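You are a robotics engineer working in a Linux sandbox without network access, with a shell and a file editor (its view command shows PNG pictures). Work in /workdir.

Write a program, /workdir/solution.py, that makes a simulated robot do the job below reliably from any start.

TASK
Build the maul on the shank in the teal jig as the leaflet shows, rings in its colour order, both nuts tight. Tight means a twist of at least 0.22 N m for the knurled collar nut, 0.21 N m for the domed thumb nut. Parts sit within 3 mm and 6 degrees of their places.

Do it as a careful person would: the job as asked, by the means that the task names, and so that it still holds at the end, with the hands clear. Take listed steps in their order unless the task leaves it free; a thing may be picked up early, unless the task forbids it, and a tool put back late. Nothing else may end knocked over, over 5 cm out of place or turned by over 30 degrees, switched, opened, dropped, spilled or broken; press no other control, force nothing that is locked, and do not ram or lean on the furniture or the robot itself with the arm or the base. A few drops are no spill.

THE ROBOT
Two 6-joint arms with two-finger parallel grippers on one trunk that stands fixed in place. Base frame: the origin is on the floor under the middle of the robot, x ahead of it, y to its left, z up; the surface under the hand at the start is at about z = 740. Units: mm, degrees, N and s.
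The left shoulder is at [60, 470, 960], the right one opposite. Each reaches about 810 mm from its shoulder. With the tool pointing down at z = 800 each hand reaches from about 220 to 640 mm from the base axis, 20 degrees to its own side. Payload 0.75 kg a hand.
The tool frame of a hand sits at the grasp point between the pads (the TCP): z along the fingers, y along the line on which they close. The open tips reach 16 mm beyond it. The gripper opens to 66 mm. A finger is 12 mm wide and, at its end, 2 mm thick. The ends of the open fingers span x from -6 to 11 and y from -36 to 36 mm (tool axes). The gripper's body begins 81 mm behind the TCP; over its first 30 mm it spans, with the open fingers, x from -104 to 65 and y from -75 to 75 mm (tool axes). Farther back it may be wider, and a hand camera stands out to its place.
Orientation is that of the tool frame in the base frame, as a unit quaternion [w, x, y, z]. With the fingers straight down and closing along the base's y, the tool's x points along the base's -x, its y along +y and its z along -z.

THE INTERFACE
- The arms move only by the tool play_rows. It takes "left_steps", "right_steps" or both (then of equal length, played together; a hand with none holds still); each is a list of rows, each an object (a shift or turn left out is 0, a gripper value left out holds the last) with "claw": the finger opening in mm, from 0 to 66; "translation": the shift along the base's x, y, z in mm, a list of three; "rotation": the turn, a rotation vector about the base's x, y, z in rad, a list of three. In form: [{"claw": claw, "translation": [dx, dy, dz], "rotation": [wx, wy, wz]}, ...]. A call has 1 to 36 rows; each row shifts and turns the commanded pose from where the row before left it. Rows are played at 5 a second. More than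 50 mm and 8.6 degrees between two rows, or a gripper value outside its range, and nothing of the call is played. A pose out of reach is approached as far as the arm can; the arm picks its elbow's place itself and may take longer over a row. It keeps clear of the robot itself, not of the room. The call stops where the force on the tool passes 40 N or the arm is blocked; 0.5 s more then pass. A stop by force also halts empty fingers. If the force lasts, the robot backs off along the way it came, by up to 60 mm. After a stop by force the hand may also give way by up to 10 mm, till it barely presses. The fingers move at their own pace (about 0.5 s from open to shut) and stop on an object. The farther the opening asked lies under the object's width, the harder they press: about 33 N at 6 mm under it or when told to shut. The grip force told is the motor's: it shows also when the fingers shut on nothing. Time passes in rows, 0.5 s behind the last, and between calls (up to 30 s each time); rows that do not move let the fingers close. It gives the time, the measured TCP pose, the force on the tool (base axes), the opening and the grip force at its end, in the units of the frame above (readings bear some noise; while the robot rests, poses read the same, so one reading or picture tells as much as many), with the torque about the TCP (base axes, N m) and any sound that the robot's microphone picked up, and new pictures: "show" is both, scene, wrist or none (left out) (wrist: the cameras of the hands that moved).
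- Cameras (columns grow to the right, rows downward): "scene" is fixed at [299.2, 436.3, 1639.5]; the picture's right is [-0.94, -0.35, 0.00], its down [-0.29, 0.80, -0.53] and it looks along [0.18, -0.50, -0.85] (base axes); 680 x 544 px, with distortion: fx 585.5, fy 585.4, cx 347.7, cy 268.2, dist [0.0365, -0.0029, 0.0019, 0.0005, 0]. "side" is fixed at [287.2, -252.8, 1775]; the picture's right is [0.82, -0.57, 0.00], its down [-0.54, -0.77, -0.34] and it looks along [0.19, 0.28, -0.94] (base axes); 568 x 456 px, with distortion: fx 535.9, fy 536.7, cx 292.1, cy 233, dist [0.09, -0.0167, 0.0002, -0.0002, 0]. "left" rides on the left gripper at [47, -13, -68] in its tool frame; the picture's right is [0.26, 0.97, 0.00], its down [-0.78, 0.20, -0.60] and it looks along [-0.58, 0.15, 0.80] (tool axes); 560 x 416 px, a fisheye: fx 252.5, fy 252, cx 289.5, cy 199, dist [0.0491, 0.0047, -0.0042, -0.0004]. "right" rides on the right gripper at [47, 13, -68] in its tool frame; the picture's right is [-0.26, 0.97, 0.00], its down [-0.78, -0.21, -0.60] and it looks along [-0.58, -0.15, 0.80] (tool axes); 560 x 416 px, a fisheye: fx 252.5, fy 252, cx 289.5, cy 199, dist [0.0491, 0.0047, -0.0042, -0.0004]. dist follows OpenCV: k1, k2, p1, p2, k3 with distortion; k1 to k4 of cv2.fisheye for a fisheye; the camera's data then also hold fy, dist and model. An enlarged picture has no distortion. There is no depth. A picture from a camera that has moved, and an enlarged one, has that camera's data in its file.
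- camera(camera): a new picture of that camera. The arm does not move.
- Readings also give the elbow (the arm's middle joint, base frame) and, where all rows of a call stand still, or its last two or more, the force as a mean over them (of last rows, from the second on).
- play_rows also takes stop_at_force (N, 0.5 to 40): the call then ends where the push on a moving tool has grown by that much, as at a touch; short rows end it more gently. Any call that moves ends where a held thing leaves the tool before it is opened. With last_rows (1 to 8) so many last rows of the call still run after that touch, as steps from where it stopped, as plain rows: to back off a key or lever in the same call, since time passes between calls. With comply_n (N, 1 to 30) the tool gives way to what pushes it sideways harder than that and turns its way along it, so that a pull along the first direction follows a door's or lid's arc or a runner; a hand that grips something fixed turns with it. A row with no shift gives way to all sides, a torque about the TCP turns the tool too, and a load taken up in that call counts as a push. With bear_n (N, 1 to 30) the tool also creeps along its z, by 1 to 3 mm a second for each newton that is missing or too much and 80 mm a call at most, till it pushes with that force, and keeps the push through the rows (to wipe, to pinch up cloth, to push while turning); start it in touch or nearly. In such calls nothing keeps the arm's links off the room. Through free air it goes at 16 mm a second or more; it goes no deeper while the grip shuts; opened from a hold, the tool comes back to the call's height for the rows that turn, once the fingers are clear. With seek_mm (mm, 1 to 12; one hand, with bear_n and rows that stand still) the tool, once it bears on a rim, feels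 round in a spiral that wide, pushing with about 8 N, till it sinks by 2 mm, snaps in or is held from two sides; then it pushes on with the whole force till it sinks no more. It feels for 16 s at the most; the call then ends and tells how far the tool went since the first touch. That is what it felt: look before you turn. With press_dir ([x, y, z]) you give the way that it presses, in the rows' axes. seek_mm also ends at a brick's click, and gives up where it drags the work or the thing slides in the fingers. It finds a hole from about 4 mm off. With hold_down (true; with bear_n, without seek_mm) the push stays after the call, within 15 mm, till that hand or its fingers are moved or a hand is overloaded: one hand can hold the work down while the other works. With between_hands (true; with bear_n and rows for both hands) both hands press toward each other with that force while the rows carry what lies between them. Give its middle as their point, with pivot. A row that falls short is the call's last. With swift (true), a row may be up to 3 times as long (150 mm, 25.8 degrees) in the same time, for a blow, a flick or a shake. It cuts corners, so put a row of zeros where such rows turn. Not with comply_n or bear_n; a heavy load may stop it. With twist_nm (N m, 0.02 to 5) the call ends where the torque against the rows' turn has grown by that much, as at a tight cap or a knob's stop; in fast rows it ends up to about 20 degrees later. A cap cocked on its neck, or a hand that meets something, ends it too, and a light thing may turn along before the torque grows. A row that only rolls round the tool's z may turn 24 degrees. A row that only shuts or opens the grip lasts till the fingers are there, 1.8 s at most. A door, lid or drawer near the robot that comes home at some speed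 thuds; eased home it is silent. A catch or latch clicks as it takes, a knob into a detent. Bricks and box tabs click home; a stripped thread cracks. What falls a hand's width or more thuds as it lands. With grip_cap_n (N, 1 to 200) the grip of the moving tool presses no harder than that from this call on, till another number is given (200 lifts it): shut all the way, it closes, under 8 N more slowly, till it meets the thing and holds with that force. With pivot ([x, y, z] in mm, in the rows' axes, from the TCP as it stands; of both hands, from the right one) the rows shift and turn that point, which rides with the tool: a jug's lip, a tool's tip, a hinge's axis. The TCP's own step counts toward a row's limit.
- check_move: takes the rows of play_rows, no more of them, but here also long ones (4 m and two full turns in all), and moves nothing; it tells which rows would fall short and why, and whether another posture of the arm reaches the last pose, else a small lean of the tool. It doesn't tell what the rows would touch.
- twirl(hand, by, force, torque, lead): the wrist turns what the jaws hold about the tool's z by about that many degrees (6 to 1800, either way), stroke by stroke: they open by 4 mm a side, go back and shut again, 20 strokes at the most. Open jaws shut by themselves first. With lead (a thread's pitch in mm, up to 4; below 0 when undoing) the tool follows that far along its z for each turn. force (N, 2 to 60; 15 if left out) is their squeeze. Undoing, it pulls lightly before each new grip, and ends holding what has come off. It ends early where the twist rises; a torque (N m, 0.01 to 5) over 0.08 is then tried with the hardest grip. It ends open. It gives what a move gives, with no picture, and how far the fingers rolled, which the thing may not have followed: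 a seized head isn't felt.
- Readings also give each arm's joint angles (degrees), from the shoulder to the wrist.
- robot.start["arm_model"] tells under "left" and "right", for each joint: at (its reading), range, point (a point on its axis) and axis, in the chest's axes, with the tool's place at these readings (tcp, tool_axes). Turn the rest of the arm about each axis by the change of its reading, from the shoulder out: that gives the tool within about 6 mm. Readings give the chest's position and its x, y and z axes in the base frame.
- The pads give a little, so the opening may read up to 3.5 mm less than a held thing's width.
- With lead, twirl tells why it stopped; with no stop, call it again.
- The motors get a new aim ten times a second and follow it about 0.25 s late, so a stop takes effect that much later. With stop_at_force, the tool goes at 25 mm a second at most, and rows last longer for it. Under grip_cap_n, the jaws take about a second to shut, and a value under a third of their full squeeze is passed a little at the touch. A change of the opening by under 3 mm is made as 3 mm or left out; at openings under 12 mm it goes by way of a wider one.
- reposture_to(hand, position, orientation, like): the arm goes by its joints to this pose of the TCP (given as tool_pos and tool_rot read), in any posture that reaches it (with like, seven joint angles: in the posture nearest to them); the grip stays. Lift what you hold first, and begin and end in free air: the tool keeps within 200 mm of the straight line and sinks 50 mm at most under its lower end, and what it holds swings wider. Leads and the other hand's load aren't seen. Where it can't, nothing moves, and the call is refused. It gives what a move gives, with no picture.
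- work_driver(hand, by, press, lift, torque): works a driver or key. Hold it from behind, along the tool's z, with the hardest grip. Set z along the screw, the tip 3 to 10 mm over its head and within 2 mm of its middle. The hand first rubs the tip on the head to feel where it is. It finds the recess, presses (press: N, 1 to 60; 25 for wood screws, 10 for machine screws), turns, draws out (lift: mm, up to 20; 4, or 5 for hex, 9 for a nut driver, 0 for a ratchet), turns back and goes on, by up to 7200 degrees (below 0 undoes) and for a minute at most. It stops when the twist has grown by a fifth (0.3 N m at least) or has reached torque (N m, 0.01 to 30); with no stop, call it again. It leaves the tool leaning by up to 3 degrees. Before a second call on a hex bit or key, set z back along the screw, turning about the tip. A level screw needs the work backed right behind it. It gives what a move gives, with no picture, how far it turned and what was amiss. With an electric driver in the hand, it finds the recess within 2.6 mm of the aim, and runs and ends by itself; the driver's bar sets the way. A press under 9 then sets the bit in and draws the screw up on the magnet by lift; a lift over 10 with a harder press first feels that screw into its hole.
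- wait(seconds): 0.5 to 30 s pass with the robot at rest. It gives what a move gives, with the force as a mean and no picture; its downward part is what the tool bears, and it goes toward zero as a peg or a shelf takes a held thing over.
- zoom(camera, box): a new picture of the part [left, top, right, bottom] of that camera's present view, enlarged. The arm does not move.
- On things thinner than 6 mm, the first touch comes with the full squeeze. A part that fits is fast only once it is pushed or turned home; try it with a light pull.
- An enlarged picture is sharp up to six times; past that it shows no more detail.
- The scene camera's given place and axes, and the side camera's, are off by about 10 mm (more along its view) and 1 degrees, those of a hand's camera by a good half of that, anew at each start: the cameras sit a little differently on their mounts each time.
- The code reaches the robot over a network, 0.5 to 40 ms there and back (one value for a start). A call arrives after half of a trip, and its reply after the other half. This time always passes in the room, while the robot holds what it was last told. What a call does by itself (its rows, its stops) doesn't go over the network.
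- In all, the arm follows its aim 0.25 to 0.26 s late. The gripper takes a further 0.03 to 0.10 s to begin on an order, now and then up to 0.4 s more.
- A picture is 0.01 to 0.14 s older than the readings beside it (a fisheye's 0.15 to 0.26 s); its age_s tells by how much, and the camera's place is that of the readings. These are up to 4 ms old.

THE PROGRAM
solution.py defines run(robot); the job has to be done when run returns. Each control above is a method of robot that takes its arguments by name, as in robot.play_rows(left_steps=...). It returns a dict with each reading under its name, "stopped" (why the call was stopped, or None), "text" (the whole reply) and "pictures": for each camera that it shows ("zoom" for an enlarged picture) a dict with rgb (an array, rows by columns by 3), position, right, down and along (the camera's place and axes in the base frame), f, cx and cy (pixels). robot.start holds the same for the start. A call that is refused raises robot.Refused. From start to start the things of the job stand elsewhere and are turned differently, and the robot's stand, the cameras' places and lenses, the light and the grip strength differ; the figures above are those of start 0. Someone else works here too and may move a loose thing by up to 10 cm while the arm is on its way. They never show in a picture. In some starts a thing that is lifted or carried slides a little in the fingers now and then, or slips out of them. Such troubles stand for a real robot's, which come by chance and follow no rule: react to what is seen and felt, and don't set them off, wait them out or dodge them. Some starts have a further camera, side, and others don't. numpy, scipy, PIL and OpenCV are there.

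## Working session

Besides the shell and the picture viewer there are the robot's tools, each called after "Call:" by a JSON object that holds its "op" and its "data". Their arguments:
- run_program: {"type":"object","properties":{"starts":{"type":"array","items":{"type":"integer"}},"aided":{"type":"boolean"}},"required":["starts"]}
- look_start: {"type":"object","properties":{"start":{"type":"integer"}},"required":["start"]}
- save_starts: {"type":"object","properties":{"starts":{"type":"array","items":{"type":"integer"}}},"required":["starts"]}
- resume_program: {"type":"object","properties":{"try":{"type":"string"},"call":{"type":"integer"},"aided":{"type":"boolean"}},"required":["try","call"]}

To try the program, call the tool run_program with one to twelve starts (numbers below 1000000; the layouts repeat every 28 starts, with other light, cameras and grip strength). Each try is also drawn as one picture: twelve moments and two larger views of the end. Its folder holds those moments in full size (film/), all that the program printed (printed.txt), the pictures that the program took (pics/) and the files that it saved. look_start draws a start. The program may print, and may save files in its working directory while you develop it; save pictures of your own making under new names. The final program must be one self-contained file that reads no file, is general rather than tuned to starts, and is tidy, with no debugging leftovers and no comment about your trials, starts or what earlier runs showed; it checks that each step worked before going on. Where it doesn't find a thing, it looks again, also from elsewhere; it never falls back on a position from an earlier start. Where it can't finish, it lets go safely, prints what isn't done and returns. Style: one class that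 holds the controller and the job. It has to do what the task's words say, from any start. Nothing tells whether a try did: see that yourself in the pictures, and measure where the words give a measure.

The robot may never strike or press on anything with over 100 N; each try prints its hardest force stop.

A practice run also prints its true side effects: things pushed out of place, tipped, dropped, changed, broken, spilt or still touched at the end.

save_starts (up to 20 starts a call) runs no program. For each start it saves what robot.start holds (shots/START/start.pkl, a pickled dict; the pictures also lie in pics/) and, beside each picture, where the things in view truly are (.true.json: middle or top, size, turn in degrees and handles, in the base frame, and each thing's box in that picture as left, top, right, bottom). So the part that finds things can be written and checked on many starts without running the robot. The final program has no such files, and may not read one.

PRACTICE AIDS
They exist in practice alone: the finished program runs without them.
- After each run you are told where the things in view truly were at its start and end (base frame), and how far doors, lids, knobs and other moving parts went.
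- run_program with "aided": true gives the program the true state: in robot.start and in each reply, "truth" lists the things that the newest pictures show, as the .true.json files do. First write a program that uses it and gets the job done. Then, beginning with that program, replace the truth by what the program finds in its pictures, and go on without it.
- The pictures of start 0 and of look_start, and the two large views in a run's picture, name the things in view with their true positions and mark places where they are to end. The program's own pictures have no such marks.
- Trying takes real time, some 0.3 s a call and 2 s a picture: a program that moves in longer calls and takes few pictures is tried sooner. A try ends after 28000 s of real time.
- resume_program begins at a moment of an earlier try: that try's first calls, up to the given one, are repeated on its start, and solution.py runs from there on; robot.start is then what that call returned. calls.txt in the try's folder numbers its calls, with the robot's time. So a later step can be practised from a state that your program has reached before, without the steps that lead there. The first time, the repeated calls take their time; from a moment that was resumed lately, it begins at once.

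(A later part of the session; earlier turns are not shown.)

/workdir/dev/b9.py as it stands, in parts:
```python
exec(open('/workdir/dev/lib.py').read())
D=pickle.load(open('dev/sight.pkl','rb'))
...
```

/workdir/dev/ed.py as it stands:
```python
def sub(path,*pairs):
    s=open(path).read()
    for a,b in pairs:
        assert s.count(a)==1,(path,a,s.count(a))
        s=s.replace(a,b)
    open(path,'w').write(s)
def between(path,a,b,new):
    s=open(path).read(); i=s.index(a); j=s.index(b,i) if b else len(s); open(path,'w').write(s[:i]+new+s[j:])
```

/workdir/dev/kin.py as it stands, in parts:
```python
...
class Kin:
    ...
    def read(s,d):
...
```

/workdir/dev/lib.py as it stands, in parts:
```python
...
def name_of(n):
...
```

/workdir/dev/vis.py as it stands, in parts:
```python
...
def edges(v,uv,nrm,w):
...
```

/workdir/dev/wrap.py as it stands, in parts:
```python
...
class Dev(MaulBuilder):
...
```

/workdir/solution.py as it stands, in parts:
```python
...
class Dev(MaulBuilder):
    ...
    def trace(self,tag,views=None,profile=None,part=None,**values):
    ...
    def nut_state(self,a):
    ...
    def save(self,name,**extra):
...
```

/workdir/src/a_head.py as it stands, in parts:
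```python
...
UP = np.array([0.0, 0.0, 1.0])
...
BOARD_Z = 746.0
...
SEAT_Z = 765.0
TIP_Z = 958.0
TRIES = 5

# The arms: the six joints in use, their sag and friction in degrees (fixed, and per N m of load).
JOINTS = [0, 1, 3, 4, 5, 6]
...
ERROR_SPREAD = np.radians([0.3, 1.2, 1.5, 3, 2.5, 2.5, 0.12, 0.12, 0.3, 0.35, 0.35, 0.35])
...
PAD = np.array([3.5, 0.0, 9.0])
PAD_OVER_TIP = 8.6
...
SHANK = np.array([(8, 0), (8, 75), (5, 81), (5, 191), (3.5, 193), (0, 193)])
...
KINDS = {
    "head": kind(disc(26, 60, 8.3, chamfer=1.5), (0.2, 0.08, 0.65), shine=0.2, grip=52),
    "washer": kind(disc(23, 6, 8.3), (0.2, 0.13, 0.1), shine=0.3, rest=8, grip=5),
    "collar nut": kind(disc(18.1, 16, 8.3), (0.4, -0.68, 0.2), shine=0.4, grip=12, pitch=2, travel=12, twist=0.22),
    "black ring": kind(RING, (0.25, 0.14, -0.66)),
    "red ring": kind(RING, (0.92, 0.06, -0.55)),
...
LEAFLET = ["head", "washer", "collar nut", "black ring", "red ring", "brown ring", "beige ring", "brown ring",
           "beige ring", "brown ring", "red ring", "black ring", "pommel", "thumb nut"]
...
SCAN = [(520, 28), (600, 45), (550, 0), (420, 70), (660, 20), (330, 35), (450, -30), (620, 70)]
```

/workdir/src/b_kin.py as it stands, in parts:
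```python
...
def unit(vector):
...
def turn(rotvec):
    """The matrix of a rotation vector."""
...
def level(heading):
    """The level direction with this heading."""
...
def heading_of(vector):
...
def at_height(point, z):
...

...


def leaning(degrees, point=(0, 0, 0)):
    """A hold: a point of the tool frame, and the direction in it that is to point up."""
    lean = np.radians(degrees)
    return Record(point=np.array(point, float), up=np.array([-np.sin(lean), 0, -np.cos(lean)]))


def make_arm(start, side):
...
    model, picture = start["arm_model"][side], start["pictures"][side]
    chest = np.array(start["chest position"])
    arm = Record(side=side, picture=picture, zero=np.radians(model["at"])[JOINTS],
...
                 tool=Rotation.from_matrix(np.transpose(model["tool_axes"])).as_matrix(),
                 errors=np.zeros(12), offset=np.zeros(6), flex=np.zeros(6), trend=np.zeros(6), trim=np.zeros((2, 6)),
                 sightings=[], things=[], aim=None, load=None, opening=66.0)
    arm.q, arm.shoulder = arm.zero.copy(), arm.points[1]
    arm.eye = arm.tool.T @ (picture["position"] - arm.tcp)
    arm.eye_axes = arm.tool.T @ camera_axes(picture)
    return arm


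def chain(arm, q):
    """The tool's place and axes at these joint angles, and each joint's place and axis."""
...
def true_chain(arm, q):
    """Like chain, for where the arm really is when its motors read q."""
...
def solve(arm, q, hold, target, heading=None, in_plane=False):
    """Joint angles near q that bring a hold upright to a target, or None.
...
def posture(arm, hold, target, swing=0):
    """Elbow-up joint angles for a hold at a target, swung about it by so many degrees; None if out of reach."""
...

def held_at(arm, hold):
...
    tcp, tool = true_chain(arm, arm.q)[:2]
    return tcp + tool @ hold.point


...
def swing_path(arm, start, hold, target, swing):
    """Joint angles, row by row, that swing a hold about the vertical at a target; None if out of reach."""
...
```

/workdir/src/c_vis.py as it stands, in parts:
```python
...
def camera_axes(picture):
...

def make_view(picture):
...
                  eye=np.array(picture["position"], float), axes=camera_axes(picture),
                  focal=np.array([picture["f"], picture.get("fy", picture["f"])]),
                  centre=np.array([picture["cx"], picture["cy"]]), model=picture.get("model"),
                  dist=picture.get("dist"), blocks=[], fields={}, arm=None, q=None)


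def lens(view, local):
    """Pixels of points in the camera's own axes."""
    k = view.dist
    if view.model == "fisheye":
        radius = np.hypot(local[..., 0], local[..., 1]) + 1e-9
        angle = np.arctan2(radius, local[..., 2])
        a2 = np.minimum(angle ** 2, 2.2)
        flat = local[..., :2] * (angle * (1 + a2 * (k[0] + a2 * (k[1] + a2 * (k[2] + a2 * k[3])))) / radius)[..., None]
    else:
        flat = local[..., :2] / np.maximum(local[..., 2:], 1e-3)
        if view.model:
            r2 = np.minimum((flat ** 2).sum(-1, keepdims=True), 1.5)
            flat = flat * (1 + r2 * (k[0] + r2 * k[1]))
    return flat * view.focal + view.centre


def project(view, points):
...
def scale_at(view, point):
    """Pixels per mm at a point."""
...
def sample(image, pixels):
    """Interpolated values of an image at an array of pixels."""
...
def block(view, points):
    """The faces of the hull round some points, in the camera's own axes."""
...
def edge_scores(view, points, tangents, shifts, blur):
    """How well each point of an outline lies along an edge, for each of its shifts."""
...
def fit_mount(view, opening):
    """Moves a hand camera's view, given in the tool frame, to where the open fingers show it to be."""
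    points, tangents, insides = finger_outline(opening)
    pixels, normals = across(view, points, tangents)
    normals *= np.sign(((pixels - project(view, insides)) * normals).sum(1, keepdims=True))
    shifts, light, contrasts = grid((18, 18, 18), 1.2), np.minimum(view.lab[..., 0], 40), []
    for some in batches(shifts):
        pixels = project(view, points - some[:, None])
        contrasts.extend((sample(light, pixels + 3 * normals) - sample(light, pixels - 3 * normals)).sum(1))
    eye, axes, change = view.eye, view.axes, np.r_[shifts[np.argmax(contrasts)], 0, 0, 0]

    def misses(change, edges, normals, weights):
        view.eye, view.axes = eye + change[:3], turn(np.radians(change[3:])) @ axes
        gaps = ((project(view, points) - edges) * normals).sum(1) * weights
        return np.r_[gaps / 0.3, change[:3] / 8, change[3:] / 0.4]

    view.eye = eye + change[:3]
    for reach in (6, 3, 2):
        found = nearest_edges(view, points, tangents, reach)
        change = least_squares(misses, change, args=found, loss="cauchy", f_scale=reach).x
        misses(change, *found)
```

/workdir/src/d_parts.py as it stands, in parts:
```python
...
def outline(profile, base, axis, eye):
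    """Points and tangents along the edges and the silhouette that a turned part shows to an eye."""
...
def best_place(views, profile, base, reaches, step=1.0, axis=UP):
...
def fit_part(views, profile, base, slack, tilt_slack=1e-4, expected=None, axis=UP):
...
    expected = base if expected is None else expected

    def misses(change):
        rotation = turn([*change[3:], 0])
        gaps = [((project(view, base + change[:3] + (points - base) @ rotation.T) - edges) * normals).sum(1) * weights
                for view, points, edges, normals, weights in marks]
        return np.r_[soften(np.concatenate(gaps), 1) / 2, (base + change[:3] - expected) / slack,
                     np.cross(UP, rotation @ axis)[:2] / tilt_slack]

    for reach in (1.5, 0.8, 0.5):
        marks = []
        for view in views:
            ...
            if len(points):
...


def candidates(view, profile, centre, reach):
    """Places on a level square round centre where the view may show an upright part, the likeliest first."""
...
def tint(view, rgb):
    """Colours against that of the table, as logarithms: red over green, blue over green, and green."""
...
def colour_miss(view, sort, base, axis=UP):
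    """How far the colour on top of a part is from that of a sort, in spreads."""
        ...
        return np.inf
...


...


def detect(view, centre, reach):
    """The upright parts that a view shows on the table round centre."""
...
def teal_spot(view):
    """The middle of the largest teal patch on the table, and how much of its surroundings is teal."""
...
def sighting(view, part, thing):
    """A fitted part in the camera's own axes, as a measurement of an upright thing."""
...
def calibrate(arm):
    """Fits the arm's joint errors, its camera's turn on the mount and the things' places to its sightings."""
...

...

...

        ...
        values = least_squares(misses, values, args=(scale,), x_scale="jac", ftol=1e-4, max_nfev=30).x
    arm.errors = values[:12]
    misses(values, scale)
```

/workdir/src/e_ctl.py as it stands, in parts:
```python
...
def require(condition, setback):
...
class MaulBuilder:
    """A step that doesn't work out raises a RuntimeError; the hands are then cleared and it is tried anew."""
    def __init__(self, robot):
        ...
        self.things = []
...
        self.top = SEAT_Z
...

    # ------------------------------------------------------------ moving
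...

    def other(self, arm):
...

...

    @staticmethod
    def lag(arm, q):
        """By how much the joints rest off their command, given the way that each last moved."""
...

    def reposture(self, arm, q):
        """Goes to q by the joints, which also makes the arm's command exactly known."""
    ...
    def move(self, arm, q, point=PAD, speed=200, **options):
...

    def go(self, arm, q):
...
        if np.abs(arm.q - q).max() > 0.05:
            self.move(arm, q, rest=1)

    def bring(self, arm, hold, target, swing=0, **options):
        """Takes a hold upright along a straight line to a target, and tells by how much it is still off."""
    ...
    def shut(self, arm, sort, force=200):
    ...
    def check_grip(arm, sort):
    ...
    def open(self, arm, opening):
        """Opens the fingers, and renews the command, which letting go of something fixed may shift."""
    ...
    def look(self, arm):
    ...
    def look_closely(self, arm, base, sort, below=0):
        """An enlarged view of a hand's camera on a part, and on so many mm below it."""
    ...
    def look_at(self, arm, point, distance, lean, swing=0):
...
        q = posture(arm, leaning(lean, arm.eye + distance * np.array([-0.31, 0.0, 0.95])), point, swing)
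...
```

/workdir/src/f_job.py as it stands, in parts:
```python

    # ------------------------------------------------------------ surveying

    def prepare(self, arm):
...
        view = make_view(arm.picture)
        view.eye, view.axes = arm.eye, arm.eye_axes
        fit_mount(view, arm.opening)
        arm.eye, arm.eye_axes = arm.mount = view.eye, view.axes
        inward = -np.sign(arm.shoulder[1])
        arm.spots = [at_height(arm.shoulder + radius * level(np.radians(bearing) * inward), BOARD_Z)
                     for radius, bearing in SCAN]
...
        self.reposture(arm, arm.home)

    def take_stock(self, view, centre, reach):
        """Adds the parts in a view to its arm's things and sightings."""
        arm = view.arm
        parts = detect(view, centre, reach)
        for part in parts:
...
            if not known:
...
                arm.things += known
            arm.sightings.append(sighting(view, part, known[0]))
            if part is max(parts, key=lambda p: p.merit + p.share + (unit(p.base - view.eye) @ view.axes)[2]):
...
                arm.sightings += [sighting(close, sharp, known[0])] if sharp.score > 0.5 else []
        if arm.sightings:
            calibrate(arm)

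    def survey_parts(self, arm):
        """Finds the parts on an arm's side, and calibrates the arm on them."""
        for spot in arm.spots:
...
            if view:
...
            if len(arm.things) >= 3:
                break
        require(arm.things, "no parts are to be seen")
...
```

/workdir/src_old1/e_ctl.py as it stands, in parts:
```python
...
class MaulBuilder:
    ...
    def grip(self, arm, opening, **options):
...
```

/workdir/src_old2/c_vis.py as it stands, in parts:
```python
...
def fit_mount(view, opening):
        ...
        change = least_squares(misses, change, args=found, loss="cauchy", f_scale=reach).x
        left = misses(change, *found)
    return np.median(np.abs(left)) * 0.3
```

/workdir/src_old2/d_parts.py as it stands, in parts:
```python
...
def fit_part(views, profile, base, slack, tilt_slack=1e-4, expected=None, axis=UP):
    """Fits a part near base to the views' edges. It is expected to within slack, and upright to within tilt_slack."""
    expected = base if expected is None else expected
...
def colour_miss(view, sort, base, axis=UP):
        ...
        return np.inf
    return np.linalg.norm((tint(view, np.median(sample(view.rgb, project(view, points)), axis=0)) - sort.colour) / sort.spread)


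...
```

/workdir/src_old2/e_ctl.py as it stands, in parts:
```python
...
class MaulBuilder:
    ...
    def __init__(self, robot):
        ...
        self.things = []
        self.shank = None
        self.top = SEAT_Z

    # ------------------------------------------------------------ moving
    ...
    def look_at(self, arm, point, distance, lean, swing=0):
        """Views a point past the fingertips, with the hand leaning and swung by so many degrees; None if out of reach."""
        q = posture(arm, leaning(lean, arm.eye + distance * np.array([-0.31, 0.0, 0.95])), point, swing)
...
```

```bash
cd /workdir; rm -rf src_old2; cp -r src src_old2; cat > /tmp/edit.py <<'E'
import sys; sys.path.insert(0,'/workdir/dev')
from ed import sub, between
sub('/workdir/src/a_head.py',
("TIP_Z = 958.0\n","TIP_Z = 958.0\nTRIES = 5\n"))
sub('/workdir/src/b_kin.py',
('''def leaning(degrees''','''def apart(point, other):
    """The level distance between two points."""
    return np.linalg.norm((point - other)[:2])


def leaning(degrees'''),
('''    model, picture = start["arm_model"][side], start["pictures"][side]
    chest = np.array(start["chest position"])
    arm = Record(side=side, picture=picture, zero=np.radians(model["at"])[JOINTS], limits=np.radians(model["range"])[JOINTS],
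                 points=np.array(model["point"])[JOINTS] + chest, axes=unit(np.array(model["axis"])[JOINTS]),
                 tcp=np.array(model["tcp"]) + chest,
''','''    """An arm's model and state, not yet calibrated."""
    model, picture = start["arm_model"][side], start["pictures"][side]
    chest = np.array(start["chest position"])
    arm = Record(side=side, picture=picture, zero=np.radians(model["at"])[JOINTS],
                 limits=np.radians(model["range"])[JOINTS], points=np.array(model["point"])[JOINTS] + chest,
                 axes=unit(np.array(model["axis"])[JOINTS]), tcp=np.array(model["tcp"]) + chest,
'''),
('''def held_at(arm, hold):
''','''def held_at(arm, hold):
    """Where the point of a hold is now."""
'''))
between('/workdir/src/c_vis.py','def make_view','def lens','''def make_view(picture):
    """A picture with its camera, the colour of the green table in it, and the blocks that hide parts of it."""
    rgb = picture["rgb"]
    lab = cv2.cvtColor(cv2.GaussianBlur(rgb.astype(np.float32) / 255, (0, 0), 0.8), cv2.COLOR_RGB2Lab)
    green = rgb[(lab[..., 1] < -4) & (lab[..., 0] > 15)]
    return Record(rgb=rgb, lab=lab, table=np.log(np.median(green, axis=0) + 4) if len(green) > 99 else np.zeros(3),
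                  eye=np.array(picture["position"], float), axes=camera_axes(picture),
                  focal=np.array([picture["f"], picture.get("fy", picture["f"])]),
                  centre=np.array([picture["cx"], picture["cy"]]), model=picture.get("model"),
                  dist=picture.get("dist"), blocks=[], fields={}, arm=None, q=None)


''')
sub('/workdir/src/c_vis.py',
('''        left = misses(change, *found)
    return np.median(np.abs(left)) * 0.3
''','''        misses(change, *found)
'''))
sub('/workdir/src/d_parts.py',
('''    return np.linalg.norm((tint(view, np.median(sample(view.rgb, project(view, points)), axis=0)) - sort.colour) / sort.spread)
''','''    colour = tint(view, np.median(sample(view.rgb, project(view, points)), axis=0))
    return np.linalg.norm((colour - sort.colour) / sort.spread)


def has_colour(view, sort, base):
    """Whether a part's colour suits a sort about as well as it does any other of much the same shape."""
    alike = [other for other in KINDS.values() if abs(other.radius - sort.radius) + abs(other.height - sort.height) < 3]
    return colour_miss(view, sort, base) < min(colour_miss(view, other, base) for other in alike) + 0.5
'''),
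('''    """Fits a part near base to the views' edges. It is expected to within slack, and upright to within tilt_slack."""''',
'''    """Fits a part near base to the views' edges; it is expected within slack, and upright within tilt_slack."""'''))
open('/workdir/src/f_job.py','w').write('''
    # ------------------------------------------------------------ surveying

    def prepare(self, arm):
        """Finds how an arm's camera sits on its hand, and takes the arm to its home, out of the other's way."""
        view = make_view(arm.picture)
        view.eye, view.axes = arm.eye, arm.eye_axes
        fit_mount(view, arm.opening)
        arm.eye, arm.eye_axes = arm.mount = view.eye, view.axes
        inward = -np.sign(arm.shoulder[1])
        arm.spots = [at_height(arm.shoulder + radius * level(np.radians(bearing) * inward), BOARD_Z)
                     for radius, bearing in SCAN]
        arm.home = posture(arm, leaning(10), at_height(arm.shoulder + 360 * level(0.5 * inward), 1020))
        self.reposture(arm, arm.home)

    def take_stock(self, view, centre, reach):
        """Adds the parts in a view to its arm's things and sightings."""
        arm = view.arm
        parts = detect(view, centre, reach)
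        for part in parts:
            sort = KINDS[part.name]
            known = [thing for thing in arm.things if thing.name == part.name and apart(thing.base, part.base) < 45]
            if not known:
                known = [Record(name=part.name, base=at_height(part.base, BOARD_Z + sort.rest), lost=False)]
                arm.things += known
            arm.sightings.append(sighting(view, part, known[0]))
            if part is max(parts, key=lambda p: p.merit + p.share + (unit(p.base - view.eye) @ view.axes)[2]):
                close = self.look_closely(arm, part.base, sort)
                sharp = fit_part([close], sort.profile, part.base, 10, 0.06)
                arm.sightings += [sighting(close, sharp, known[0])] if sharp.score > 0.5 else []
        if arm.sightings:
            calibrate(arm)

    def survey_parts(self, arm):
        """Finds the parts on an arm's side, and calibrates the arm on them."""
        for spot in arm.spots:
            view = self.look_at(arm, spot, 370, 8)
            if view:
                self.take_stock(view, spot, 180)
            if len(arm.things) >= 3:
                break
        require(arm.things, "no parts are to be seen")
        for distance, lean, swing in ((250, 5, 0), (220, 25, 35), (220, 25, -35), (230, 25, 0), (210, 42, 0)):
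            centre = np.median([thing.base for thing in arm.things], axis=0)
            view = self.look_at(arm, centre, distance, lean, swing)
            if view:
                self.take_stock(view, centre, 140)
        self.move(arm, arm.home)

    def find_shank(self, arm):
        """Looks for the teal jig, and gives the foot of the shank in it."""
        profile = np.vstack(self.stack + [self.bare_shank()])
        for spot in arm.spots[1:]:
            view = self.look_at(arm, spot, 400, 18)
            jig, share = teal_spot(view) if view else (spot, 0)
            view = self.look_at(arm, at_height(jig, 800), 300, 25) if share > 0.25 else None
            if view:
                reach = 40 if self.stack else 24
                return best_place([view], profile, at_height(teal_spot(view)[0], SEAT_Z), (reach, reach, 0))
        raise RuntimeError("the teal jig is nowhere to be seen")

    def survey_shank(self, arm):
        """Calibrates an arm on the shank."""
        arm.shank = Record(base=self.find_shank(arm))
        for height, *stance in ((850, 200, 35, 0), (890, 170, 30, 45), (890, 170, 30, -45), (900, 160, 45, 0)):
            view = self.look_at(arm, at_height(arm.shank.base, height), *stance)
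            if view:
                rough = best_place([view], SHANK, arm.shank.base, (8, 8, 0))
                shank = fit_part([view], SHANK, rough, np.array([10, 10, 3]), 0.03)
                self.trace("sh", None, None, shank, off=shank.base - arm.shank.base)
                if shank.score > 0.25:
                    arm.sightings.append(sighting(view, shank, arm.shank))
                    calibrate(arm)
        self.move(arm, arm.home)
        self.trace("survey", errors=np.degrees(arm.errors * ERROR_SPREAD), shank=arm.shank.base)
        require(any(seen.thing is arm.shank for seen in arm.sightings), "there is no shank in the jig")

    def align_arms(self):
        """Corrects the arms' waists so that both see the shank in one place."""
        left, right = self.arms
        for _ in range(3):
            sweeps = [np.cross(arm.axes[0], arm.shank.base - arm.points[0])[:2] for arm in self.arms]
            angles = np.linalg.solve(np.column_stack([sweeps[0], -sweeps[1]]), (right.shank.base - left.shank.base)[:2])
            for arm, angle in zip(self.arms, angles):
                arm.offset[0] += angle
                for thing in arm.things + [arm.shank]:
                    thing.base = arm.points[0] + turn(angle * arm.axes[0]) @ (thing.base - arm.points[0])

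    def settle_on(self, shank):
        """Chooses each arm's lean and its post, from which it watches the other arm work, for a shank at this place.

        An arm keeps its own reckonings of the shank's tip: one for working there, one as seen from its post.
        """
        for arm in self.arms:
            arm.tip = arm.tip_seen = at_height(shank, TIP_Z)
            arm.outward = level(heading_of(shank - arm.shoulder))
            beyond = arm.tip + 6 * arm.outward + 30 * UP
            leans = [lean for lean in range(35, 55) if posture(arm, leaning(lean, PAD), beyond) is not None]
            arm.lean = min(leans, default=55)
            arm.post = posture(arm, leaning(45, PAD), beyond - 186 * arm.outward)
        self.trace("settled", shank=shank, lean=[a.lean for a in self.arms])

    def survey(self):
        """Lets both arms look round, and pools what they have seen more than once."""
        for arm in self.arms:
            self.survey_parts(arm)
            self.survey_shank(arm)
        self.align_arms()
        self.settle_on(self.arms[0].shank.base)
        finds = [(sum(seen.thing is thing for seen in arm.sightings), thing)
                 for arm in self.arms for thing in arm.things]
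        for count, thing in sorted(finds, key=lambda find: -find[0]):
            if count > 1 and all(apart(thing.base, other.base) > 24 for other in self.things):
                self.things.append(thing)
        self.trace("joined", things=" ".join(t.name[:3] for t in self.things), finds=" ".join(t.name[:3] + str(c) for c, t in finds))

    # ------------------------------------------------------------ fetching

    def recognise(self, view, spot, sort):
        """The base of a part of this sort that a view shows round a spot, apart from the known things; or None."""
        taken = [thing.base for thing in self.things if not thing.lost] + [view.arm.tip]
        places = [place for place in candidates(view, sort.profile, spot, 180)
                  if all(apart(place, other) > 25 for other in taken) and has_colour(view, sort, place)]
        for place in places[:3]:
            close = self.look_closely(view.arm, place, sort)
            ray = unit(place - view.eye)
            roughs = [best_place([close], sort.profile, place + depth * ray, (4, 4, 0)) for depth in (-18, 0, 12)]
            part = max((fit_part([close], sort.profile, rough, 10, 0.03) for rough in roughs), key=lambda p: p.score)
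            self.trace("cand", [close], sort.profile, part, base=part.base, colour=colour_miss(view, sort, part.base))
            if part.score > 0.55 and part.share > 0.7:
                return part.base
        return None

    def search(self, thing):
        """Looks over the table for a lost thing, beginning where it was last. Gives the parts that lie next to it."""
        spots = [(arm, spot) for arm in self.arms for spot in arm.spots]
        spots.append((self.nearer(thing.base), at_height(thing.base, BOARD_Z)))
        for arm, spot in sorted(spots, key=lambda item: apart(item[1], thing.base)):
            self.go(self.other(arm), self.other(arm).home)
            view = self.look_at(arm, spot, 340, 8) or self.look_at(arm, spot, 400, 25)
            self.trace("search", [view] if view else None, spot=spot)
            base = self.recognise(view, spot, KINDS[thing.name]) if view else None
            if base is not None:
                thing.base, thing.lost = base, False
                return [part for part in detect(view, base, 60) if apart(part.base, base) > 24]
        raise RuntimeError("it is nowhere to be seen")

    @staticmethod
    def hold_for(arm, sort, rest=0.0):
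        """The hold on a part's base that keeps the fingertips just clear of the ground, which is rest below it."""
        hold = leaning(arm.lean, PAD)
        hold.point -= max(sort.grip, PAD_OVER_TIP + 1 - rest) * hold.up
        return hold

    def choose_grasp(self, base, sort, neighbours):
        """The arm, hold and swing that leave the fingers room among the neighbours, and the hand beside the shank."""
        def merit(grasp):
            arm, _, swing = grasp
            ahead = level(heading_of(base - arm.shoulder) + np.radians(swing))
            fingers = base + np.outer([-1, 1], np.cross(UP, ahead)) * (sort.radius + 10)
            gaps = [apart(finger, part.base) - KINDS[part.name].radius - 6 for finger in fingers for part in neighbours]
            gaps += [apart(finger, arm.tip) - 60 for finger in fingers]
            gaps += [apart(base - back * ahead, arm.tip) - 110 for back in (80, 140, 200)]
            return min(gaps + [5]) - abs(swing) / 50 - apart(base, arm.shoulder) / 100

        rest = sort.rest if base[2] > BOARD_Z + sort.rest / 2 else 0
        grasps = [(arm, self.hold_for(arm, sort, rest), swing) for arm in self.arms for swing in range(-60, 61, 20)]
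        grasps = [(arm, hold, swing) for arm, hold, swing in grasps
                  if all(posture(arm, hold, base + height * UP, swing) is not None for height in (-5, 40))]
        require(grasps, "it is out of reach")
        return max(grasps, key=merit)

    def pick(self, thing):
        """Picks up a thing, and gives the arm that holds it."""
        sort = KINDS[thing.name]
        neighbours = self.search(thing) if thing.lost else []
        arm, hold, swing = self.choose_grasp(thing.base, sort, neighbours)
        for hand in sorted(self.arms, key=lambda hand: -np.abs(hand.q - hand.home).max()):
            self.go(hand, hand.post)
        self.bring(arm, hold, thing.base + 40 * UP, swing, claw=min(66, 2 * sort.radius + 16), rest=1)
        view = self.look(arm)
        base = best_place([view], sort.profile, thing.base, (16, 16, 6), step=2)
        views = [view, self.look_closely(arm, base, sort)]
        base = best_place(views, sort.profile, base, (5, 5, 5))
        part = fit_part(views, sort.profile, base, np.array([20, 20, 3]), 0.005, thing.base)
        self.trace("pick", views[1:], sort.profile, part, arm=arm.side, swing=swing, off=part.base - thing.base, colour=colour_miss(view, sort, part.base))
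        require(part.score > 0.4, "it isn't where it was")
        self.bring(arm, hold, part.base + 10 * UP, swing, speed=60)
        for _ in range(3):
            miss = self.bring(arm, hold, part.base, swing, speed=20)
            self.trace("down", miss=miss)
            if miss[2] < 1.2 and np.linalg.norm(miss) < 2.5:
                break
        thing.base = part.base
        arm.load = Record(thing=thing, sort=sort, hold=hold, swing=swing)
        self.shut(arm, sort)
        self.trace("grip", width=arm.opening, ff=self.reply[arm.side + "_finger_force"])
        self.bring(arm, hold, part.base + 35 * UP, swing, speed=60)
        self.check_grip(arm, sort)
        return arm

    # ------------------------------------------------------------ threading

    @staticmethod
    def on_shank(arm, height):
        """The point of the shank's axis at this height, as an arm reckons it."""
        return arm.tip + (height - TIP_Z) * UP

    def bare_shank(self):
        """The profile of the shank above the parts that are on it."""
        foot = self.top - SEAT_Z
        return np.vstack([(np.interp(foot, SHANK[:, 1], SHANK[:, 0]), foot), SHANK[SHANK[:, 1] > foot]])

    def see_held(self, hand, base, axis, sort):
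        """The held part near base as one hand's camera sees it, and that view.

        A polished part can all but vanish against the wall; it is then taken to be where it is expected.
        """
        view = self.look_closely(hand, base, sort, below=40)
        rough = best_place([view], sort.profile, base, (9, 9, 9), 1.5, axis)
        part = fit_part([view], sort.profile, rough, 2, 0.04, base, axis)
        self.trace("held", [view], sort.profile, part, off=part.base - base)
        if part.score < 0.25:
            part.base, part.axis = base, axis
        return part, view

    def see_tip(self, view, tip, part, sort):
        """The shank's tip, near where it was, in a view that shows a held part over it."""
        view.blocks.append(block(view, outline(sort.profile + [1, 0], part.base - UP, part.axis, view.eye)[0]))
        foot = tip - (TIP_Z - SEAT_Z) * UP
        rough = best_place([view], self.bare_shank(), foot, (7, 7, 5))
        shank = fit_part([view], self.bare_shank(), rough, 2, 0.008, foot)
        self.trace("shank", [view], self.bare_shank(), shank, off=shank.base + (TIP_Z - SEAT_Z) * shank.axis - tip)
        self.shank_lost = shank.score < 0.15
        require(not self.shank_lost, "the shank isn't where it was")
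        return shank.base + (TIP_Z - SEAT_Z) * shank.axis

    def measure(self, arm):
        """Finds how the part sits in the hand, and where the shank's tip is against it, with both hands' cameras."""
        load, watcher = arm.load, self.other(arm)
        tcp, tool = true_chain(arm, arm.q)[:2]
        own, own_view = self.see_held(arm, held_at(arm, load.hold), tool @ load.hold.up, load.sort)
        require(own.score > 0.3, "it has slid in the fingers")
        load.hold = Record(point=(own.base - tcp) @ tool, up=own.axis @ tool)
        seen, seen_view = self.see_held(watcher, own.base + watcher.tip_seen - arm.tip, own.axis, load.sort)
        shift = seen.base - own.base
        own_tip = self.see_tip(own_view, arm.tip, own, load.sort)
        seen_tip = self.see_tip(seen_view, own_tip * [1, 1, 0] + arm.tip * UP + shift, seen, load.sort) - shift
        sideways = [unit(np.cross(UP, own.base - view.eye)) for view in (own_view, seen_view)]
        arm.tip = np.linalg.solve(sideways + [UP], [sideways[0] @ own_tip, sideways[1] @ seen_tip, seen_tip[2]])
        watcher.tip_seen = arm.tip + shift
        self.trace("tip", tip=arm.tip, shift=shift)

    def slip_over_tip(self, arm):
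        """Centres the held part over the shank and lowers it a little way; tells whether it went on."""
        load, sort, watcher = arm.load, arm.load.sort, self.other(arm)
        self.bring(arm, load.hold, arm.tip + 15 * UP, speed=100, rest=1)
        self.check_grip(arm, sort)
        self.measure(arm)
        for tries_left in (2, 1, 0):
            miss = self.bring(arm, load.hold, arm.tip + 5 * UP, speed=20)
            self.trace("over", miss=miss)
            if np.linalg.norm(miss[:2]) < 1.2 or not tries_left:
                break
            self.bring(arm, load.hold, arm.tip + 14 * UP, speed=40)
        depth = min(11, TIP_Z + 4 - self.top - sort.travel)
        self.bring(arm, load.hold, arm.tip - depth * UP, speed=20, learn=False, rest=1)
        part = self.see_held(watcher, held_at(arm, load.hold) + watcher.tip_seen - arm.tip, UP, sort)[0]
        self.trace("on", own=arm.tip - held_at(arm, load.hold), depth=(watcher.tip_seen - part.base)[2], force=self.reply[arm.side + "_contact_force"])
        return (watcher.tip_seen - part.base)[2] > 1.7

    def thread(self, arm):
        """Puts the held part on the shank and lowers it to its seat, or starts a nut on its thread."""
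        load, sort = arm.load, arm.load.sort
        self.bring(arm, load.hold, arm.tip - 80 * arm.outward + 16 * UP)
        require(any(self.slip_over_tip(arm) for _ in range(3)), "it doesn't go over the shank's tip")
        seat = self.on_shank(arm, self.top + (sort.travel - 4 if sort.pitch else 2 + sort.rest / 2))
        height = held_at(arm, load.hold)[2]
        while height > seat[2]:
            height = max(height - 30, seat[2])
            miss = self.bring(arm, load.hold, at_height(seat, height), speed=50, learn=False)
            self.trace("in", height=height, miss=miss, force=self.reply[arm.side + "_contact_force"])
            require(miss[2] < 10, "it sticks on the shank")
        if sort.pitch:
            self.go(self.other(arm), self.other(arm).home)
            self.swing(arm, load.hold, seat, -60)
        self.open(arm, 2 * sort.radius + 16)

    def fetch_and_thread(self, thing):
        if self.shank_lost:
            arm = self.nearer(self.arms[0].tip)
            self.go(self.other(arm), self.other(arm).home)
            self.settle_on(self.find_shank(arm))
            self.shank_lost = False
        self.thread(self.pick(thing))

    def is_on_shank(self, sort):
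        """Whether a hand's camera sees a part on top of the stack, or a nut at the start of its thread."""
        for arm in self.arms:
            seat = arm.tip_seen + (self.top + sort.travel - TIP_Z) * UP
            view = self.look_closely(arm, seat, sort, below=10)
            part = fit_part([view], sort.profile, best_place([view], sort.profile, seat, (4, 4, 12)), 2, 0.02, seat)
            self.trace("seat", [view], sort.profile, part, off=part.base - seat, colour=colour_miss(view, sort, part.base))
            if part.score > 0.38 and np.linalg.norm(part.base - seat) < sort.height / 2 + 1:
                return True
        return False

    def add(self, name):
        """Fetches a part of this name and threads it on the shank; tells whether it is there."""
        if all(thing.name != name for thing in self.things):
            self.things.append(Record(name=name, base=self.arms[0].tip, lost=True))
        thing = min((thing for thing in self.things if thing.name == name), key=lambda thing: thing.lost)
        self.attempt(name, self.fetch_and_thread, thing)
        self.clear_hands()
        thing.lost = not self.is_on_shank(KINDS[name])
        self.things = [other for other in self.things if other is not thing] + [thing] * thing.lost
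        return not thing.lost

    # ------------------------------------------------------------ screwing

    def regrip(self, arm, hold, base, sort, swing, force):
        """Swings the open hand back round a nut, looks where the nut is and grips it; gives its base."""
        self.open(arm, 2 * sort.radius + 12)
        self.swing(arm, hold, base, swing)
        view = self.look_closely(arm, base, sort)
        nut = fit_part([view], sort.profile, best_place([view], sort.profile, base, (6, 6, 6)), 3, 0.03)
        self.trace("nut", [view] if nut.score < 0.45 else None, sort.profile, nut, base=nut.base, **self.nut_state(arm))
        require(nut.score > 0.3, "it isn't on the shank")
        if np.linalg.norm(held_at(arm, hold) - nut.base) > 2.5:
            self.swing(arm, hold, nut.base, swing)
        self.shut(arm, sort, force)
        return nut.base

    def twist(self, arm):
        return self.reply[arm.side + "_torque"][2]

    def screw(self, sort):
        """Runs the nut on the shank down in strokes and tightens it. Gives the twist that it bears."""
        arm = self.nearer(self.arms[0].tip)
        hold = self.hold_for(arm, sort)
        seat = self.on_shank(arm, self.top)
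        base = seat + sort.travel * UP
        self.go(self.other(arm), self.other(arm).home)
        self.bring(arm, hold, base - 50 * arm.outward + 15 * UP, claw=2 * sort.radius + 12, rest=1)
        view = self.look_closely(arm, base, sort, below=sort.travel)
        base = best_place([view], sort.profile, (base + seat) / 2, (3, 3, sort.travel / 2 + 3))
        self.bring(arm, hold, base, speed=50)
        reach = next((reach for reach in (60, 50, 40)
                      if all(swing_path(arm, arm.q, hold, base + 6 * UP, side * (reach + 2)) for side in (-1, 1))), 30)
        for _ in range(int(1.5 * sort.travel / sort.pitch * 180 / reach)):
            base = self.regrip(arm, hold, base, sort, reach, 400 / sort.radius)
            gap = base[2] - seat[2]
            for swing in np.linspace(reach, -reach, 4 if gap < 2.5 else 2)[1:]:
                sunk = base - sort.pitch * (reach - swing) / 360 * UP
                binds = not self.swing(arm, hold, sunk, swing, twist_nm=0.15) or self.twist(arm) > 0.26
                self.trace("turn", swing=swing, gap=gap, miss=held_at(arm, hold) - sunk, **self.nut_state(arm))
                if binds or apart(held_at(arm, hold), sunk) > 3.5:
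                    twist = self.tighten(arm, hold, sunk, sort) if gap < 4 else 0
                    if twist:
                        return twist
                    break
        raise RuntimeError("it doesn't come tight")

    def tighten(self, arm, hold, base, sort):
        """Turns a seated nut on in small steps with the hardest grip. Gives the twist that it bore in each of two
        strokes, or 0 if that isn't well over the one asked. The pads may slip over the knurl, so peaks count."""
        peaks = []
        for _ in range(2):
            base = self.regrip(arm, hold, base, sort, 21, 200)
            twists = []
            for swing in range(18, -22, -3):
                self.swing(arm, hold, base, swing)
                twists.append(self.twist(arm))
                self.trace("step", miss=held_at(arm, hold) - base, **self.nut_state(arm))
                if twists[-1] > sort.twist + 0.18:
                    break
            self.trace("tight", twists=twists)
            peaks.append(max(twists))
            if peaks[-1] < sort.twist + 0.06:
                return 0
        return min(peaks)

    # ------------------------------------------------------------ the job

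    def attempt(self, subject, step, *arguments):
        """Does a step. Gives its result, or None after a setback."""
        try:
            return step(*arguments)
        except (RuntimeError, self.robot.Refused) as setback:
            print(f"Setback with the {subject}: {setback}")
            self.trace("SETBACK", why=str(setback))
            return None

    def put_back(self, arm):
        """Takes the held part off the shank, if it is there, and down to where it lay."""
        load = arm.load
        place = held_at(arm, load.hold)
        if apart(place, arm.tip) < 40:
            over = at_height(place, arm.tip[2] + 16)
            self.bring(arm, load.hold, over, speed=60, learn=False)
            self.bring(arm, load.hold, over - 80 * arm.outward)
        self.bring(arm, load.hold, load.thing.base + 35 * UP, load.swing)
        self.bring(arm, load.hold, load.thing.base + 2 * UP, load.swing, speed=30, learn=False)

    def clear(self, arm):
        """Empties a hand, draws it back from the work and takes it to its post."""
        if arm.load and arm.opening > 8:
            self.put_back(arm)
        if arm.load or arm.opening < 38:
            self.open(arm, 66 if arm.opening > 40 else 56)
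        tool = true_chain(arm, arm.q)[1]
        hold = Record(point=PAD, up=tool[2])
        place = held_at(arm, hold)
        if apart(place, arm.tip) < 40:
            self.move(arm, solve(arm, arm.q, hold, place + 15 * UP - 50 * unit(at_height(tool[:, 2], 0))), speed=80)
        elif place[2] < TIP_Z - 50:
            self.move(arm, solve(arm, arm.q, hold, place + 35 * UP), speed=80)
        self.go(arm, arm.post)
        return True

    def clear_hands(self):
        for arm in sorted(self.arms, key=lambda arm: chain(arm, arm.q)[0][2]):
            hand = arm.side + " hand"
            require(any(self.attempt(hand, self.clear, arm) for _ in range(3)), f"the {hand} doesn't get clear")

    def fasten(self, name):
        """Screws the nut on the shank tight; tells whether it is."""
        twist = self.attempt(name, self.screw, KINDS[name])
        self.clear_hands()
        if twist:
            print(f"The {name} is tight: it bears a twist of {twist:.2f} N m.")
        return bool(twist)

    def fit(self, name):
        """Does one step of the leaflet."""
        sort = KINDS[name]
        self.save(f"s{len(self.stack)}")
        self.trace("== " + name)
        require(any(self.add(name) for _ in range(TRIES)), f"the {name} isn't on the shank")
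        if sort.pitch:
            require(any(self.fasten(name) for _ in range(3)), f"the {name} isn't tight")
        self.stack.append(sort.profile[1:5] + [0, self.top - SEAT_Z])
        self.top += sort.height

    def build(self):
        try:
            for arm in self.arms:
                self.prepare(arm)
            self.survey()
            for name in LEAFLET:
                self.fit(name)
            print("The maul is built.")
        except (RuntimeError, self.robot.Refused) as setback:
            print(f"Stopped, as {setback}. Not fitted: {', '.join(LEAFLET[len(self.stack):])}.")
        for arm in self.arms:
            self.attempt(arm.side + " hand", self.go, arm, arm.home)
''')
sub('/workdir/src/e_ctl.py',
('''        self.shank = None
        self.top = SEAT_Z
''','''        self.stack = []
        self.top = SEAT_Z
        self.shank_lost = False
'''),
('''    @staticmethod
    def lag(arm, q):''','''    def nearer(self, point):
        return min(self.arms, key=lambda arm: apart(arm.shoulder, point))

    @staticmethod
    def lag(arm, q):'''),
('''    def bring(self''','''    def go(self, arm, q):
        """Moves to q unless the arm is about there."""
        if np.abs(arm.q - q).max() > 0.05:
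            self.move(arm, q, rest=1)

    def bring(self'''),
('''        """Views a point past the fingertips, with the hand leaning and swung by so many degrees; None if out of reach."""''',
 '''        """Views a point past the fingertips, the hand leaning and swung by so many degrees; None if out of reach."""'''))
sub('/workdir/src/d_parts.py',
('''    arm.errors = values[:12]
    return np.linalg.norm(misses(values, 1e3)[:-12].reshape(-1, 5), axis=1)''','''    arm.errors = values[:12]
    misses(values, scale)'''))
E
python3 /tmp/edit.py; tail -c 200 src/d_parts.py | cat -A | tail -3; tail -c 100 src/e_ctl.py | cat -A | tail -2; dev/mk full; awk 'length>120 && !/self.trace/' solution.py | head -20 | cut -c1-140
```

```text
        values = least_squares(misses, values, args=(scale,), x_scale="jac", ftol=1e-4, max_nfev=30).x$
    arm.errors = values[:12]$
    misses(values, scale)$
        self.move(arm, q, rest=1)$
        return self.look(arm)$
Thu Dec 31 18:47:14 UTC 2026
FINGER_HULL = np.array([(x, y, 16) for x in (-1, 9) for y in (0, 2.5)] + [(x, y, -70) for x in (-31, 27) for y in (8, 37)])
            scores = edge_scores(view, *outline(profile, tile, UP, view.eye), shifts, 1.5 * scale_at(view, tile)).mean(1)
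        if part is not None: line+=f' score={part.score:.2f} share={part.share:.2f} tilt={_fmt(np.degrees(part.axis[:2]))}'
                for u in project(v,seen_outline(v,profile,part.base,part.axis)[0]): cv2.circle(im,tuple(int(x) for x in u*16),12,(255,0,255)
        r=self.reply; t=[t['centre']+[t['yaw']] for t in r.get('truth',[]) if 'nut' in t['name'] and t['centre'][2]>self.top or t['name']=='
            with open('truth.txt','a') as f: f.write(repr((reply['time'],[(t['name'],t['centre'],t.get('yaw',0),t.get('tilt',0)) for t in re
        odd=[l for l in reply.get('text','').split('\n') if not l.startswith(("head pan",'time','left_','right_','chest','left joints','righ
        d=pickle.load(open(path,'rb')); self.arms=d['arms']; self.__dict__.update(d['state']); self.note(self.robot.start); return d['extra'
```

```bash
cd /workdir; cat > /tmp/edit2.py <<'E'
import sys; sys.path.insert(0,'/workdir/dev')
from ed import sub, between
J='/workdir/src/f_job.py'
sub(J,
("own_tip * [1, 1, 0] + arm.tip * UP + shift","arm.tip + shift"),
("foot, (7, 7, 5))","foot, (7, 7, 6))"),
('''        self.bring(arm, load.hold, load.thing.base + 2 * UP, load.swing, speed=30, learn=False)
''','''        if arm.opening > 8:
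            self.bring(arm, load.hold, load.thing.base + 2 * UP, load.swing, speed=30, learn=False)
'''),
('''a part on top of the stack, or a nut at the start of its thread."""''','''a part on top of the stack, or a nut anywhere on its thread."""'''),
("(self.top + sort.travel - TIP_Z) * UP","(self.top + 0.6 * sort.travel - TIP_Z) * UP"),
("seat, (4, 4, 12)), 2, 0.02, seat)","seat, (5, 5, 12)), 2, 0.02)"),
("np.linalg.norm(part.base - seat) < sort.height / 2 + 1:","abs(part.base[2] - seat[2]) < 5 + sort.travel / 2:"),
)
between(J,'    def fit(self, name):','    def build(self):','''    def fit(self, name):
        """Does one step of the leaflet."""
        sort = KINDS[name]
        self.save(f"s{len(self.stack)}")
        self.trace("== " + name)
        for tried in range(TRIES):
            threaded = (tried and self.is_on_shank(sort)) or self.add(name)
            if threaded and (not sort.pitch or self.fasten(name)):
                self.stack.append(sort.profile[1:5] + [0, self.top - SEAT_Z])
                self.top += sort.height
                return
        raise RuntimeError(f"the {name} couldn't be fitted")

''')
sub('/workdir/src/a_head.py',
("FINGER_HULL = np.array([(x, y, 16) for x in (-1, 9) for y in (0, 2.5)] + [(x, y, -70)","FINGER_HULL = np.array([(x, y, 16) for x in (-1, 9) for y in (0, 2.5)]\n                       + [(x, y, -70)"))
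sub('/workdir/src/d_parts.py',
('''            scores = edge_scores(view, *outline(profile, tile, UP, view.eye), shifts, 1.5 * scale_at(view, tile)).mean(1)
''','''            points, tangents = outline(profile, tile, UP, view.eye)
            scores = edge_scores(view, points, tangents, shifts, 1.5 * scale_at(view, tile)).mean(1)
'''))
E
python3 /tmp/edit2.py
cat > dev/g1.py <<'E'
exec(open('/workdir/dev/lib.py').read())
import collections
MaulBuilder.trace=lambda *a,**k:None
C=collections.Counter()
for s in range(28):
    st=pickle.load(open(f'/workdir/shots/{s}/start.pkl','rb'))
    b=MaulBuilder(Record(start=st)); b.settle_on(np.array([515,-80,765.]))
    P={}
    for f in glob.glob(f'/workdir/shots/{s}/pics/*.true.json'):
        T=json.load(open(f)); T=T if isinstance(T,list) else T.get('things',T)
        for t in T:
            if name_of(t['name']): P[tuple(t['centre'])]=name_of(t['name'])
    t0=time.time()
    for c,n in P.items():
        base=np.array(c)-KINDS[n].height/2*UP
        arm,hold,sw=b.choose_grasp(base,KINDS[n],[])
        C[arm is b.nearer(base),sw]+=1
        if sw or arm is not b.nearer(base): print(s,n,base,arm.side,sw)
print(C,(time.time()-t0)/len(P))
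E
python3 dev/g1.py
cat > dev/x1.py <<'E'
def run(robot):
    b=Dev(robot)
    try:
        for arm in b.arms: b.prepare(arm)
        b.survey()
        rng=np.random.default_rng(0); done=set()
        for thing in sorted(b.things,key=lambda t:t.base[1]):
            if thing.name in done or thing.name[:4] in('blue','gree'): continue
            done.add(thing.name)
            true=thing.base.copy(); thing.lost=True; thing.base=true+70*level(rng.uniform(0,6.3))
            b.trace('== '+thing.name)
            nb=b.attempt(thing.name,b.search,thing)
            b.trace('FOUND',name=thing.name,off=thing.base-true,nb=[p.name for p in nb or []])
            thing.base,thing.lost=true,False
        for arm,names in((b.arms[0],['collar nut','thumb nut','washer','pommel']),(b.arms[1],['beige ring','brown ring','black ring','collar nut','thumb nut','pommel'])):
            b.go(b.other(arm),b.other(arm).home)
            c=np.median([t.base for t in arm.things],axis=0); view=b.look_at(arm,c,340,8); keep=b.things
            for n in names:
                b.things=[t for t in keep if t.name==n]; b.trace('== neg '+n)
                b.trace('NEG',name=n,res=b.recognise(view,c,KINDS[n]))
            b.things=keep
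    except Exception as e:
        print('FAILED',repr(e)); b.trace('CRASH',tb=traceback.format_exc())
E
dev/mk x1
```

```text
Counter({(True, 0): 412}) 0.16327117284138998
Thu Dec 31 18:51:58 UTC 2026
```

Call:
{"op": "run_program", "data": {"starts": [11,16]}}

```text
start 11: the program ran to its end; ended at 191 s after 114 calls; force stops 0; side effects: none; picture: runs/022_start11/film.png
truly, at the start (base frame, mm): maul head middle [570.0, -236.0, 776.0], turned 104.0 degrees; steel head washer middle [600.0, -361.0, 757.0], turned 104.0 degrees; black leather ring middle [525.0, 133.0, 751.0], turned 84.0 degrees; red leather ring middle [473.0, 270.0, 751.0], turned 84.0 degrees; brown leather ring middle [597.0, 191.0, 751.0], turned 84.0 degrees; beige leather ring middle [452.0, 76.0, 751.0], turned 84.0 degrees; brown leather ring middle [539.0, 263.0, 751.0], turned 84.0 degrees; beige leather ring middle [590.0, 126.0, 751.0], turned 84.0 degrees; brown leather ring middle [459.0, 141.0, 751.0], turned 84.0 degrees; red leather ring middle [518.0, 69.0, 751.0], turned 84.0 degrees; black leather ring middle [604.0, 256.0, 751.0], turned 84.0 degrees; pommel ring middle [487.0, -318.0, 750.0], turned 104.0 degrees; knurled collar nut middle [470.0, -248.0, 754.0], turned 104.0 degrees; domed thumb nut middle [503.0, -386.0, 756.0], turned 104.0 degrees; maul shank middle [515.0, -80.0, 856.0], turned -90.0 degrees; blue leather ring middle [466.0, 205.0, 751.0], turned 84.0 degrees
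truly, at the end (base frame, mm): maul head middle [570.0, -236.0, 776.0], turned 104.0 degrees; steel head washer middle [600.0, -361.0, 757.0], turned 104.0 degrees; black leather ring middle [525.0, 133.0, 751.0], turned 84.0 degrees; red leather ring middle [473.0, 270.0, 751.0], turned 84.0 degrees; brown leather ring middle [597.0, 191.0, 751.0], turned 84.0 degrees; beige leather ring middle [452.0, 76.0, 751.0], turned 84.0 degrees; brown leather ring middle [539.0, 263.0, 751.0], turned 84.0 degrees; beige leather ring middle [590.0, 126.0, 751.0], turned 84.0 degrees; brown leather ring middle [459.0, 141.0, 751.0], turned 84.0 degrees; red leather ring middle [518.0, 69.0, 751.0], turned 84.0 degrees; black leather ring middle [604.0, 256.0, 751.0], turned 84.0 degrees; pommel ring middle [487.0, -318.0, 750.0], turned 104.0 degrees; knurled collar nut middle [470.0, -248.0, 754.0], turned 104.0 degrees; domed thumb nut middle [503.0, -386.0, 756.0], turned 104.0 degrees; maul parts board middle [535.0, -306.0, 748.0], turned -76.0 degrees; blue leather ring middle [466.0, 205.0, 751.0], turned 84.0 degrees

start 16: the program ran to its end; ended at 196 s after 114 calls; force stops 0; side effects: none; picture: runs/022_start16/film.png
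truly, at the start (base frame, mm): maul head middle [592.0, -302.0, 776.0], turned 72.0 degrees; steel head washer middle [552.0, -424.0, 757.0], turned 72.0 degrees; black leather ring middle [562.0, 127.0, 751.0], turned 94.0 degrees; red leather ring middle [487.0, 252.0, 751.0], turned 94.0 degrees; brown leather ring middle [623.0, 197.0, 751.0], turned 94.0 degrees; beige leather ring middle [502.0, 57.0, 751.0], turned 94.0 degrees; brown leather ring middle [552.0, 257.0, 751.0], turned 94.0 degrees; beige leather ring middle [628.0, 132.0, 751.0], turned 94.0 degrees; brown leather ring middle [497.0, 122.0, 751.0], turned 94.0 degrees; red leather ring middle [567.0, 62.0, 751.0], turned 94.0 degrees; black leather ring middle [618.0, 262.0, 751.0], turned 94.0 degrees; pommel ring middle [478.0, -328.0, 750.0], turned 72.0 degrees; knurled collar nut middle [501.0, -260.0, 754.0], turned 72.0 degrees; domed thumb nut middle [456.0, -395.0, 756.0], turned 72.0 degrees; maul shank middle [515.0, -80.0, 856.0], turned -90.0 degrees; maul jig middle [515.0, -80.0, 752.0], turned -90.0 degrees
truly, at the end (base frame, mm): maul head middle [592.0, -302.0, 776.0], turned 72.0 degrees; steel head washer middle [552.0, -424.0, 757.0], turned 72.0 degrees; black leather ring middle [562.0, 127.0, 751.0], turned 94.0 degrees; red leather ring middle [487.0, 252.0, 751.0], turned 94.0 degrees; brown leather ring middle [623.0, 197.0, 751.0], turned 94.0 degrees; beige leather ring middle [502.0, 57.0, 751.0], turned 94.0 degrees; brown leather ring middle [552.0, 257.0, 751.0], turned 94.0 degrees; beige leather ring middle [628.0, 132.0, 751.0], turned 94.0 degrees; brown leather ring middle [497.0, 122.0, 751.0], turned 94.0 degrees; red leather ring middle [567.0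, 62.0, 751.0], turned 94.0 degrees; black leather ring middle [618.0, 262.0, 751.0], turned 94.0 degrees; pommel ring middle [478.0, -328.0, 750.0], turned 72.0 degrees; knurled collar nut middle [501.0, -260.0, 754.0], turned 72.0 degrees; domed thumb nut middle [456.0, -395.0, 756.0], turned 72.0 degrees; maul parts board middle [526.0, -344.0, 748.0], turned -108.0 degrees; blue leather ring middle [492.0, 187.0, 751.0], turned 94.0 degrees
```

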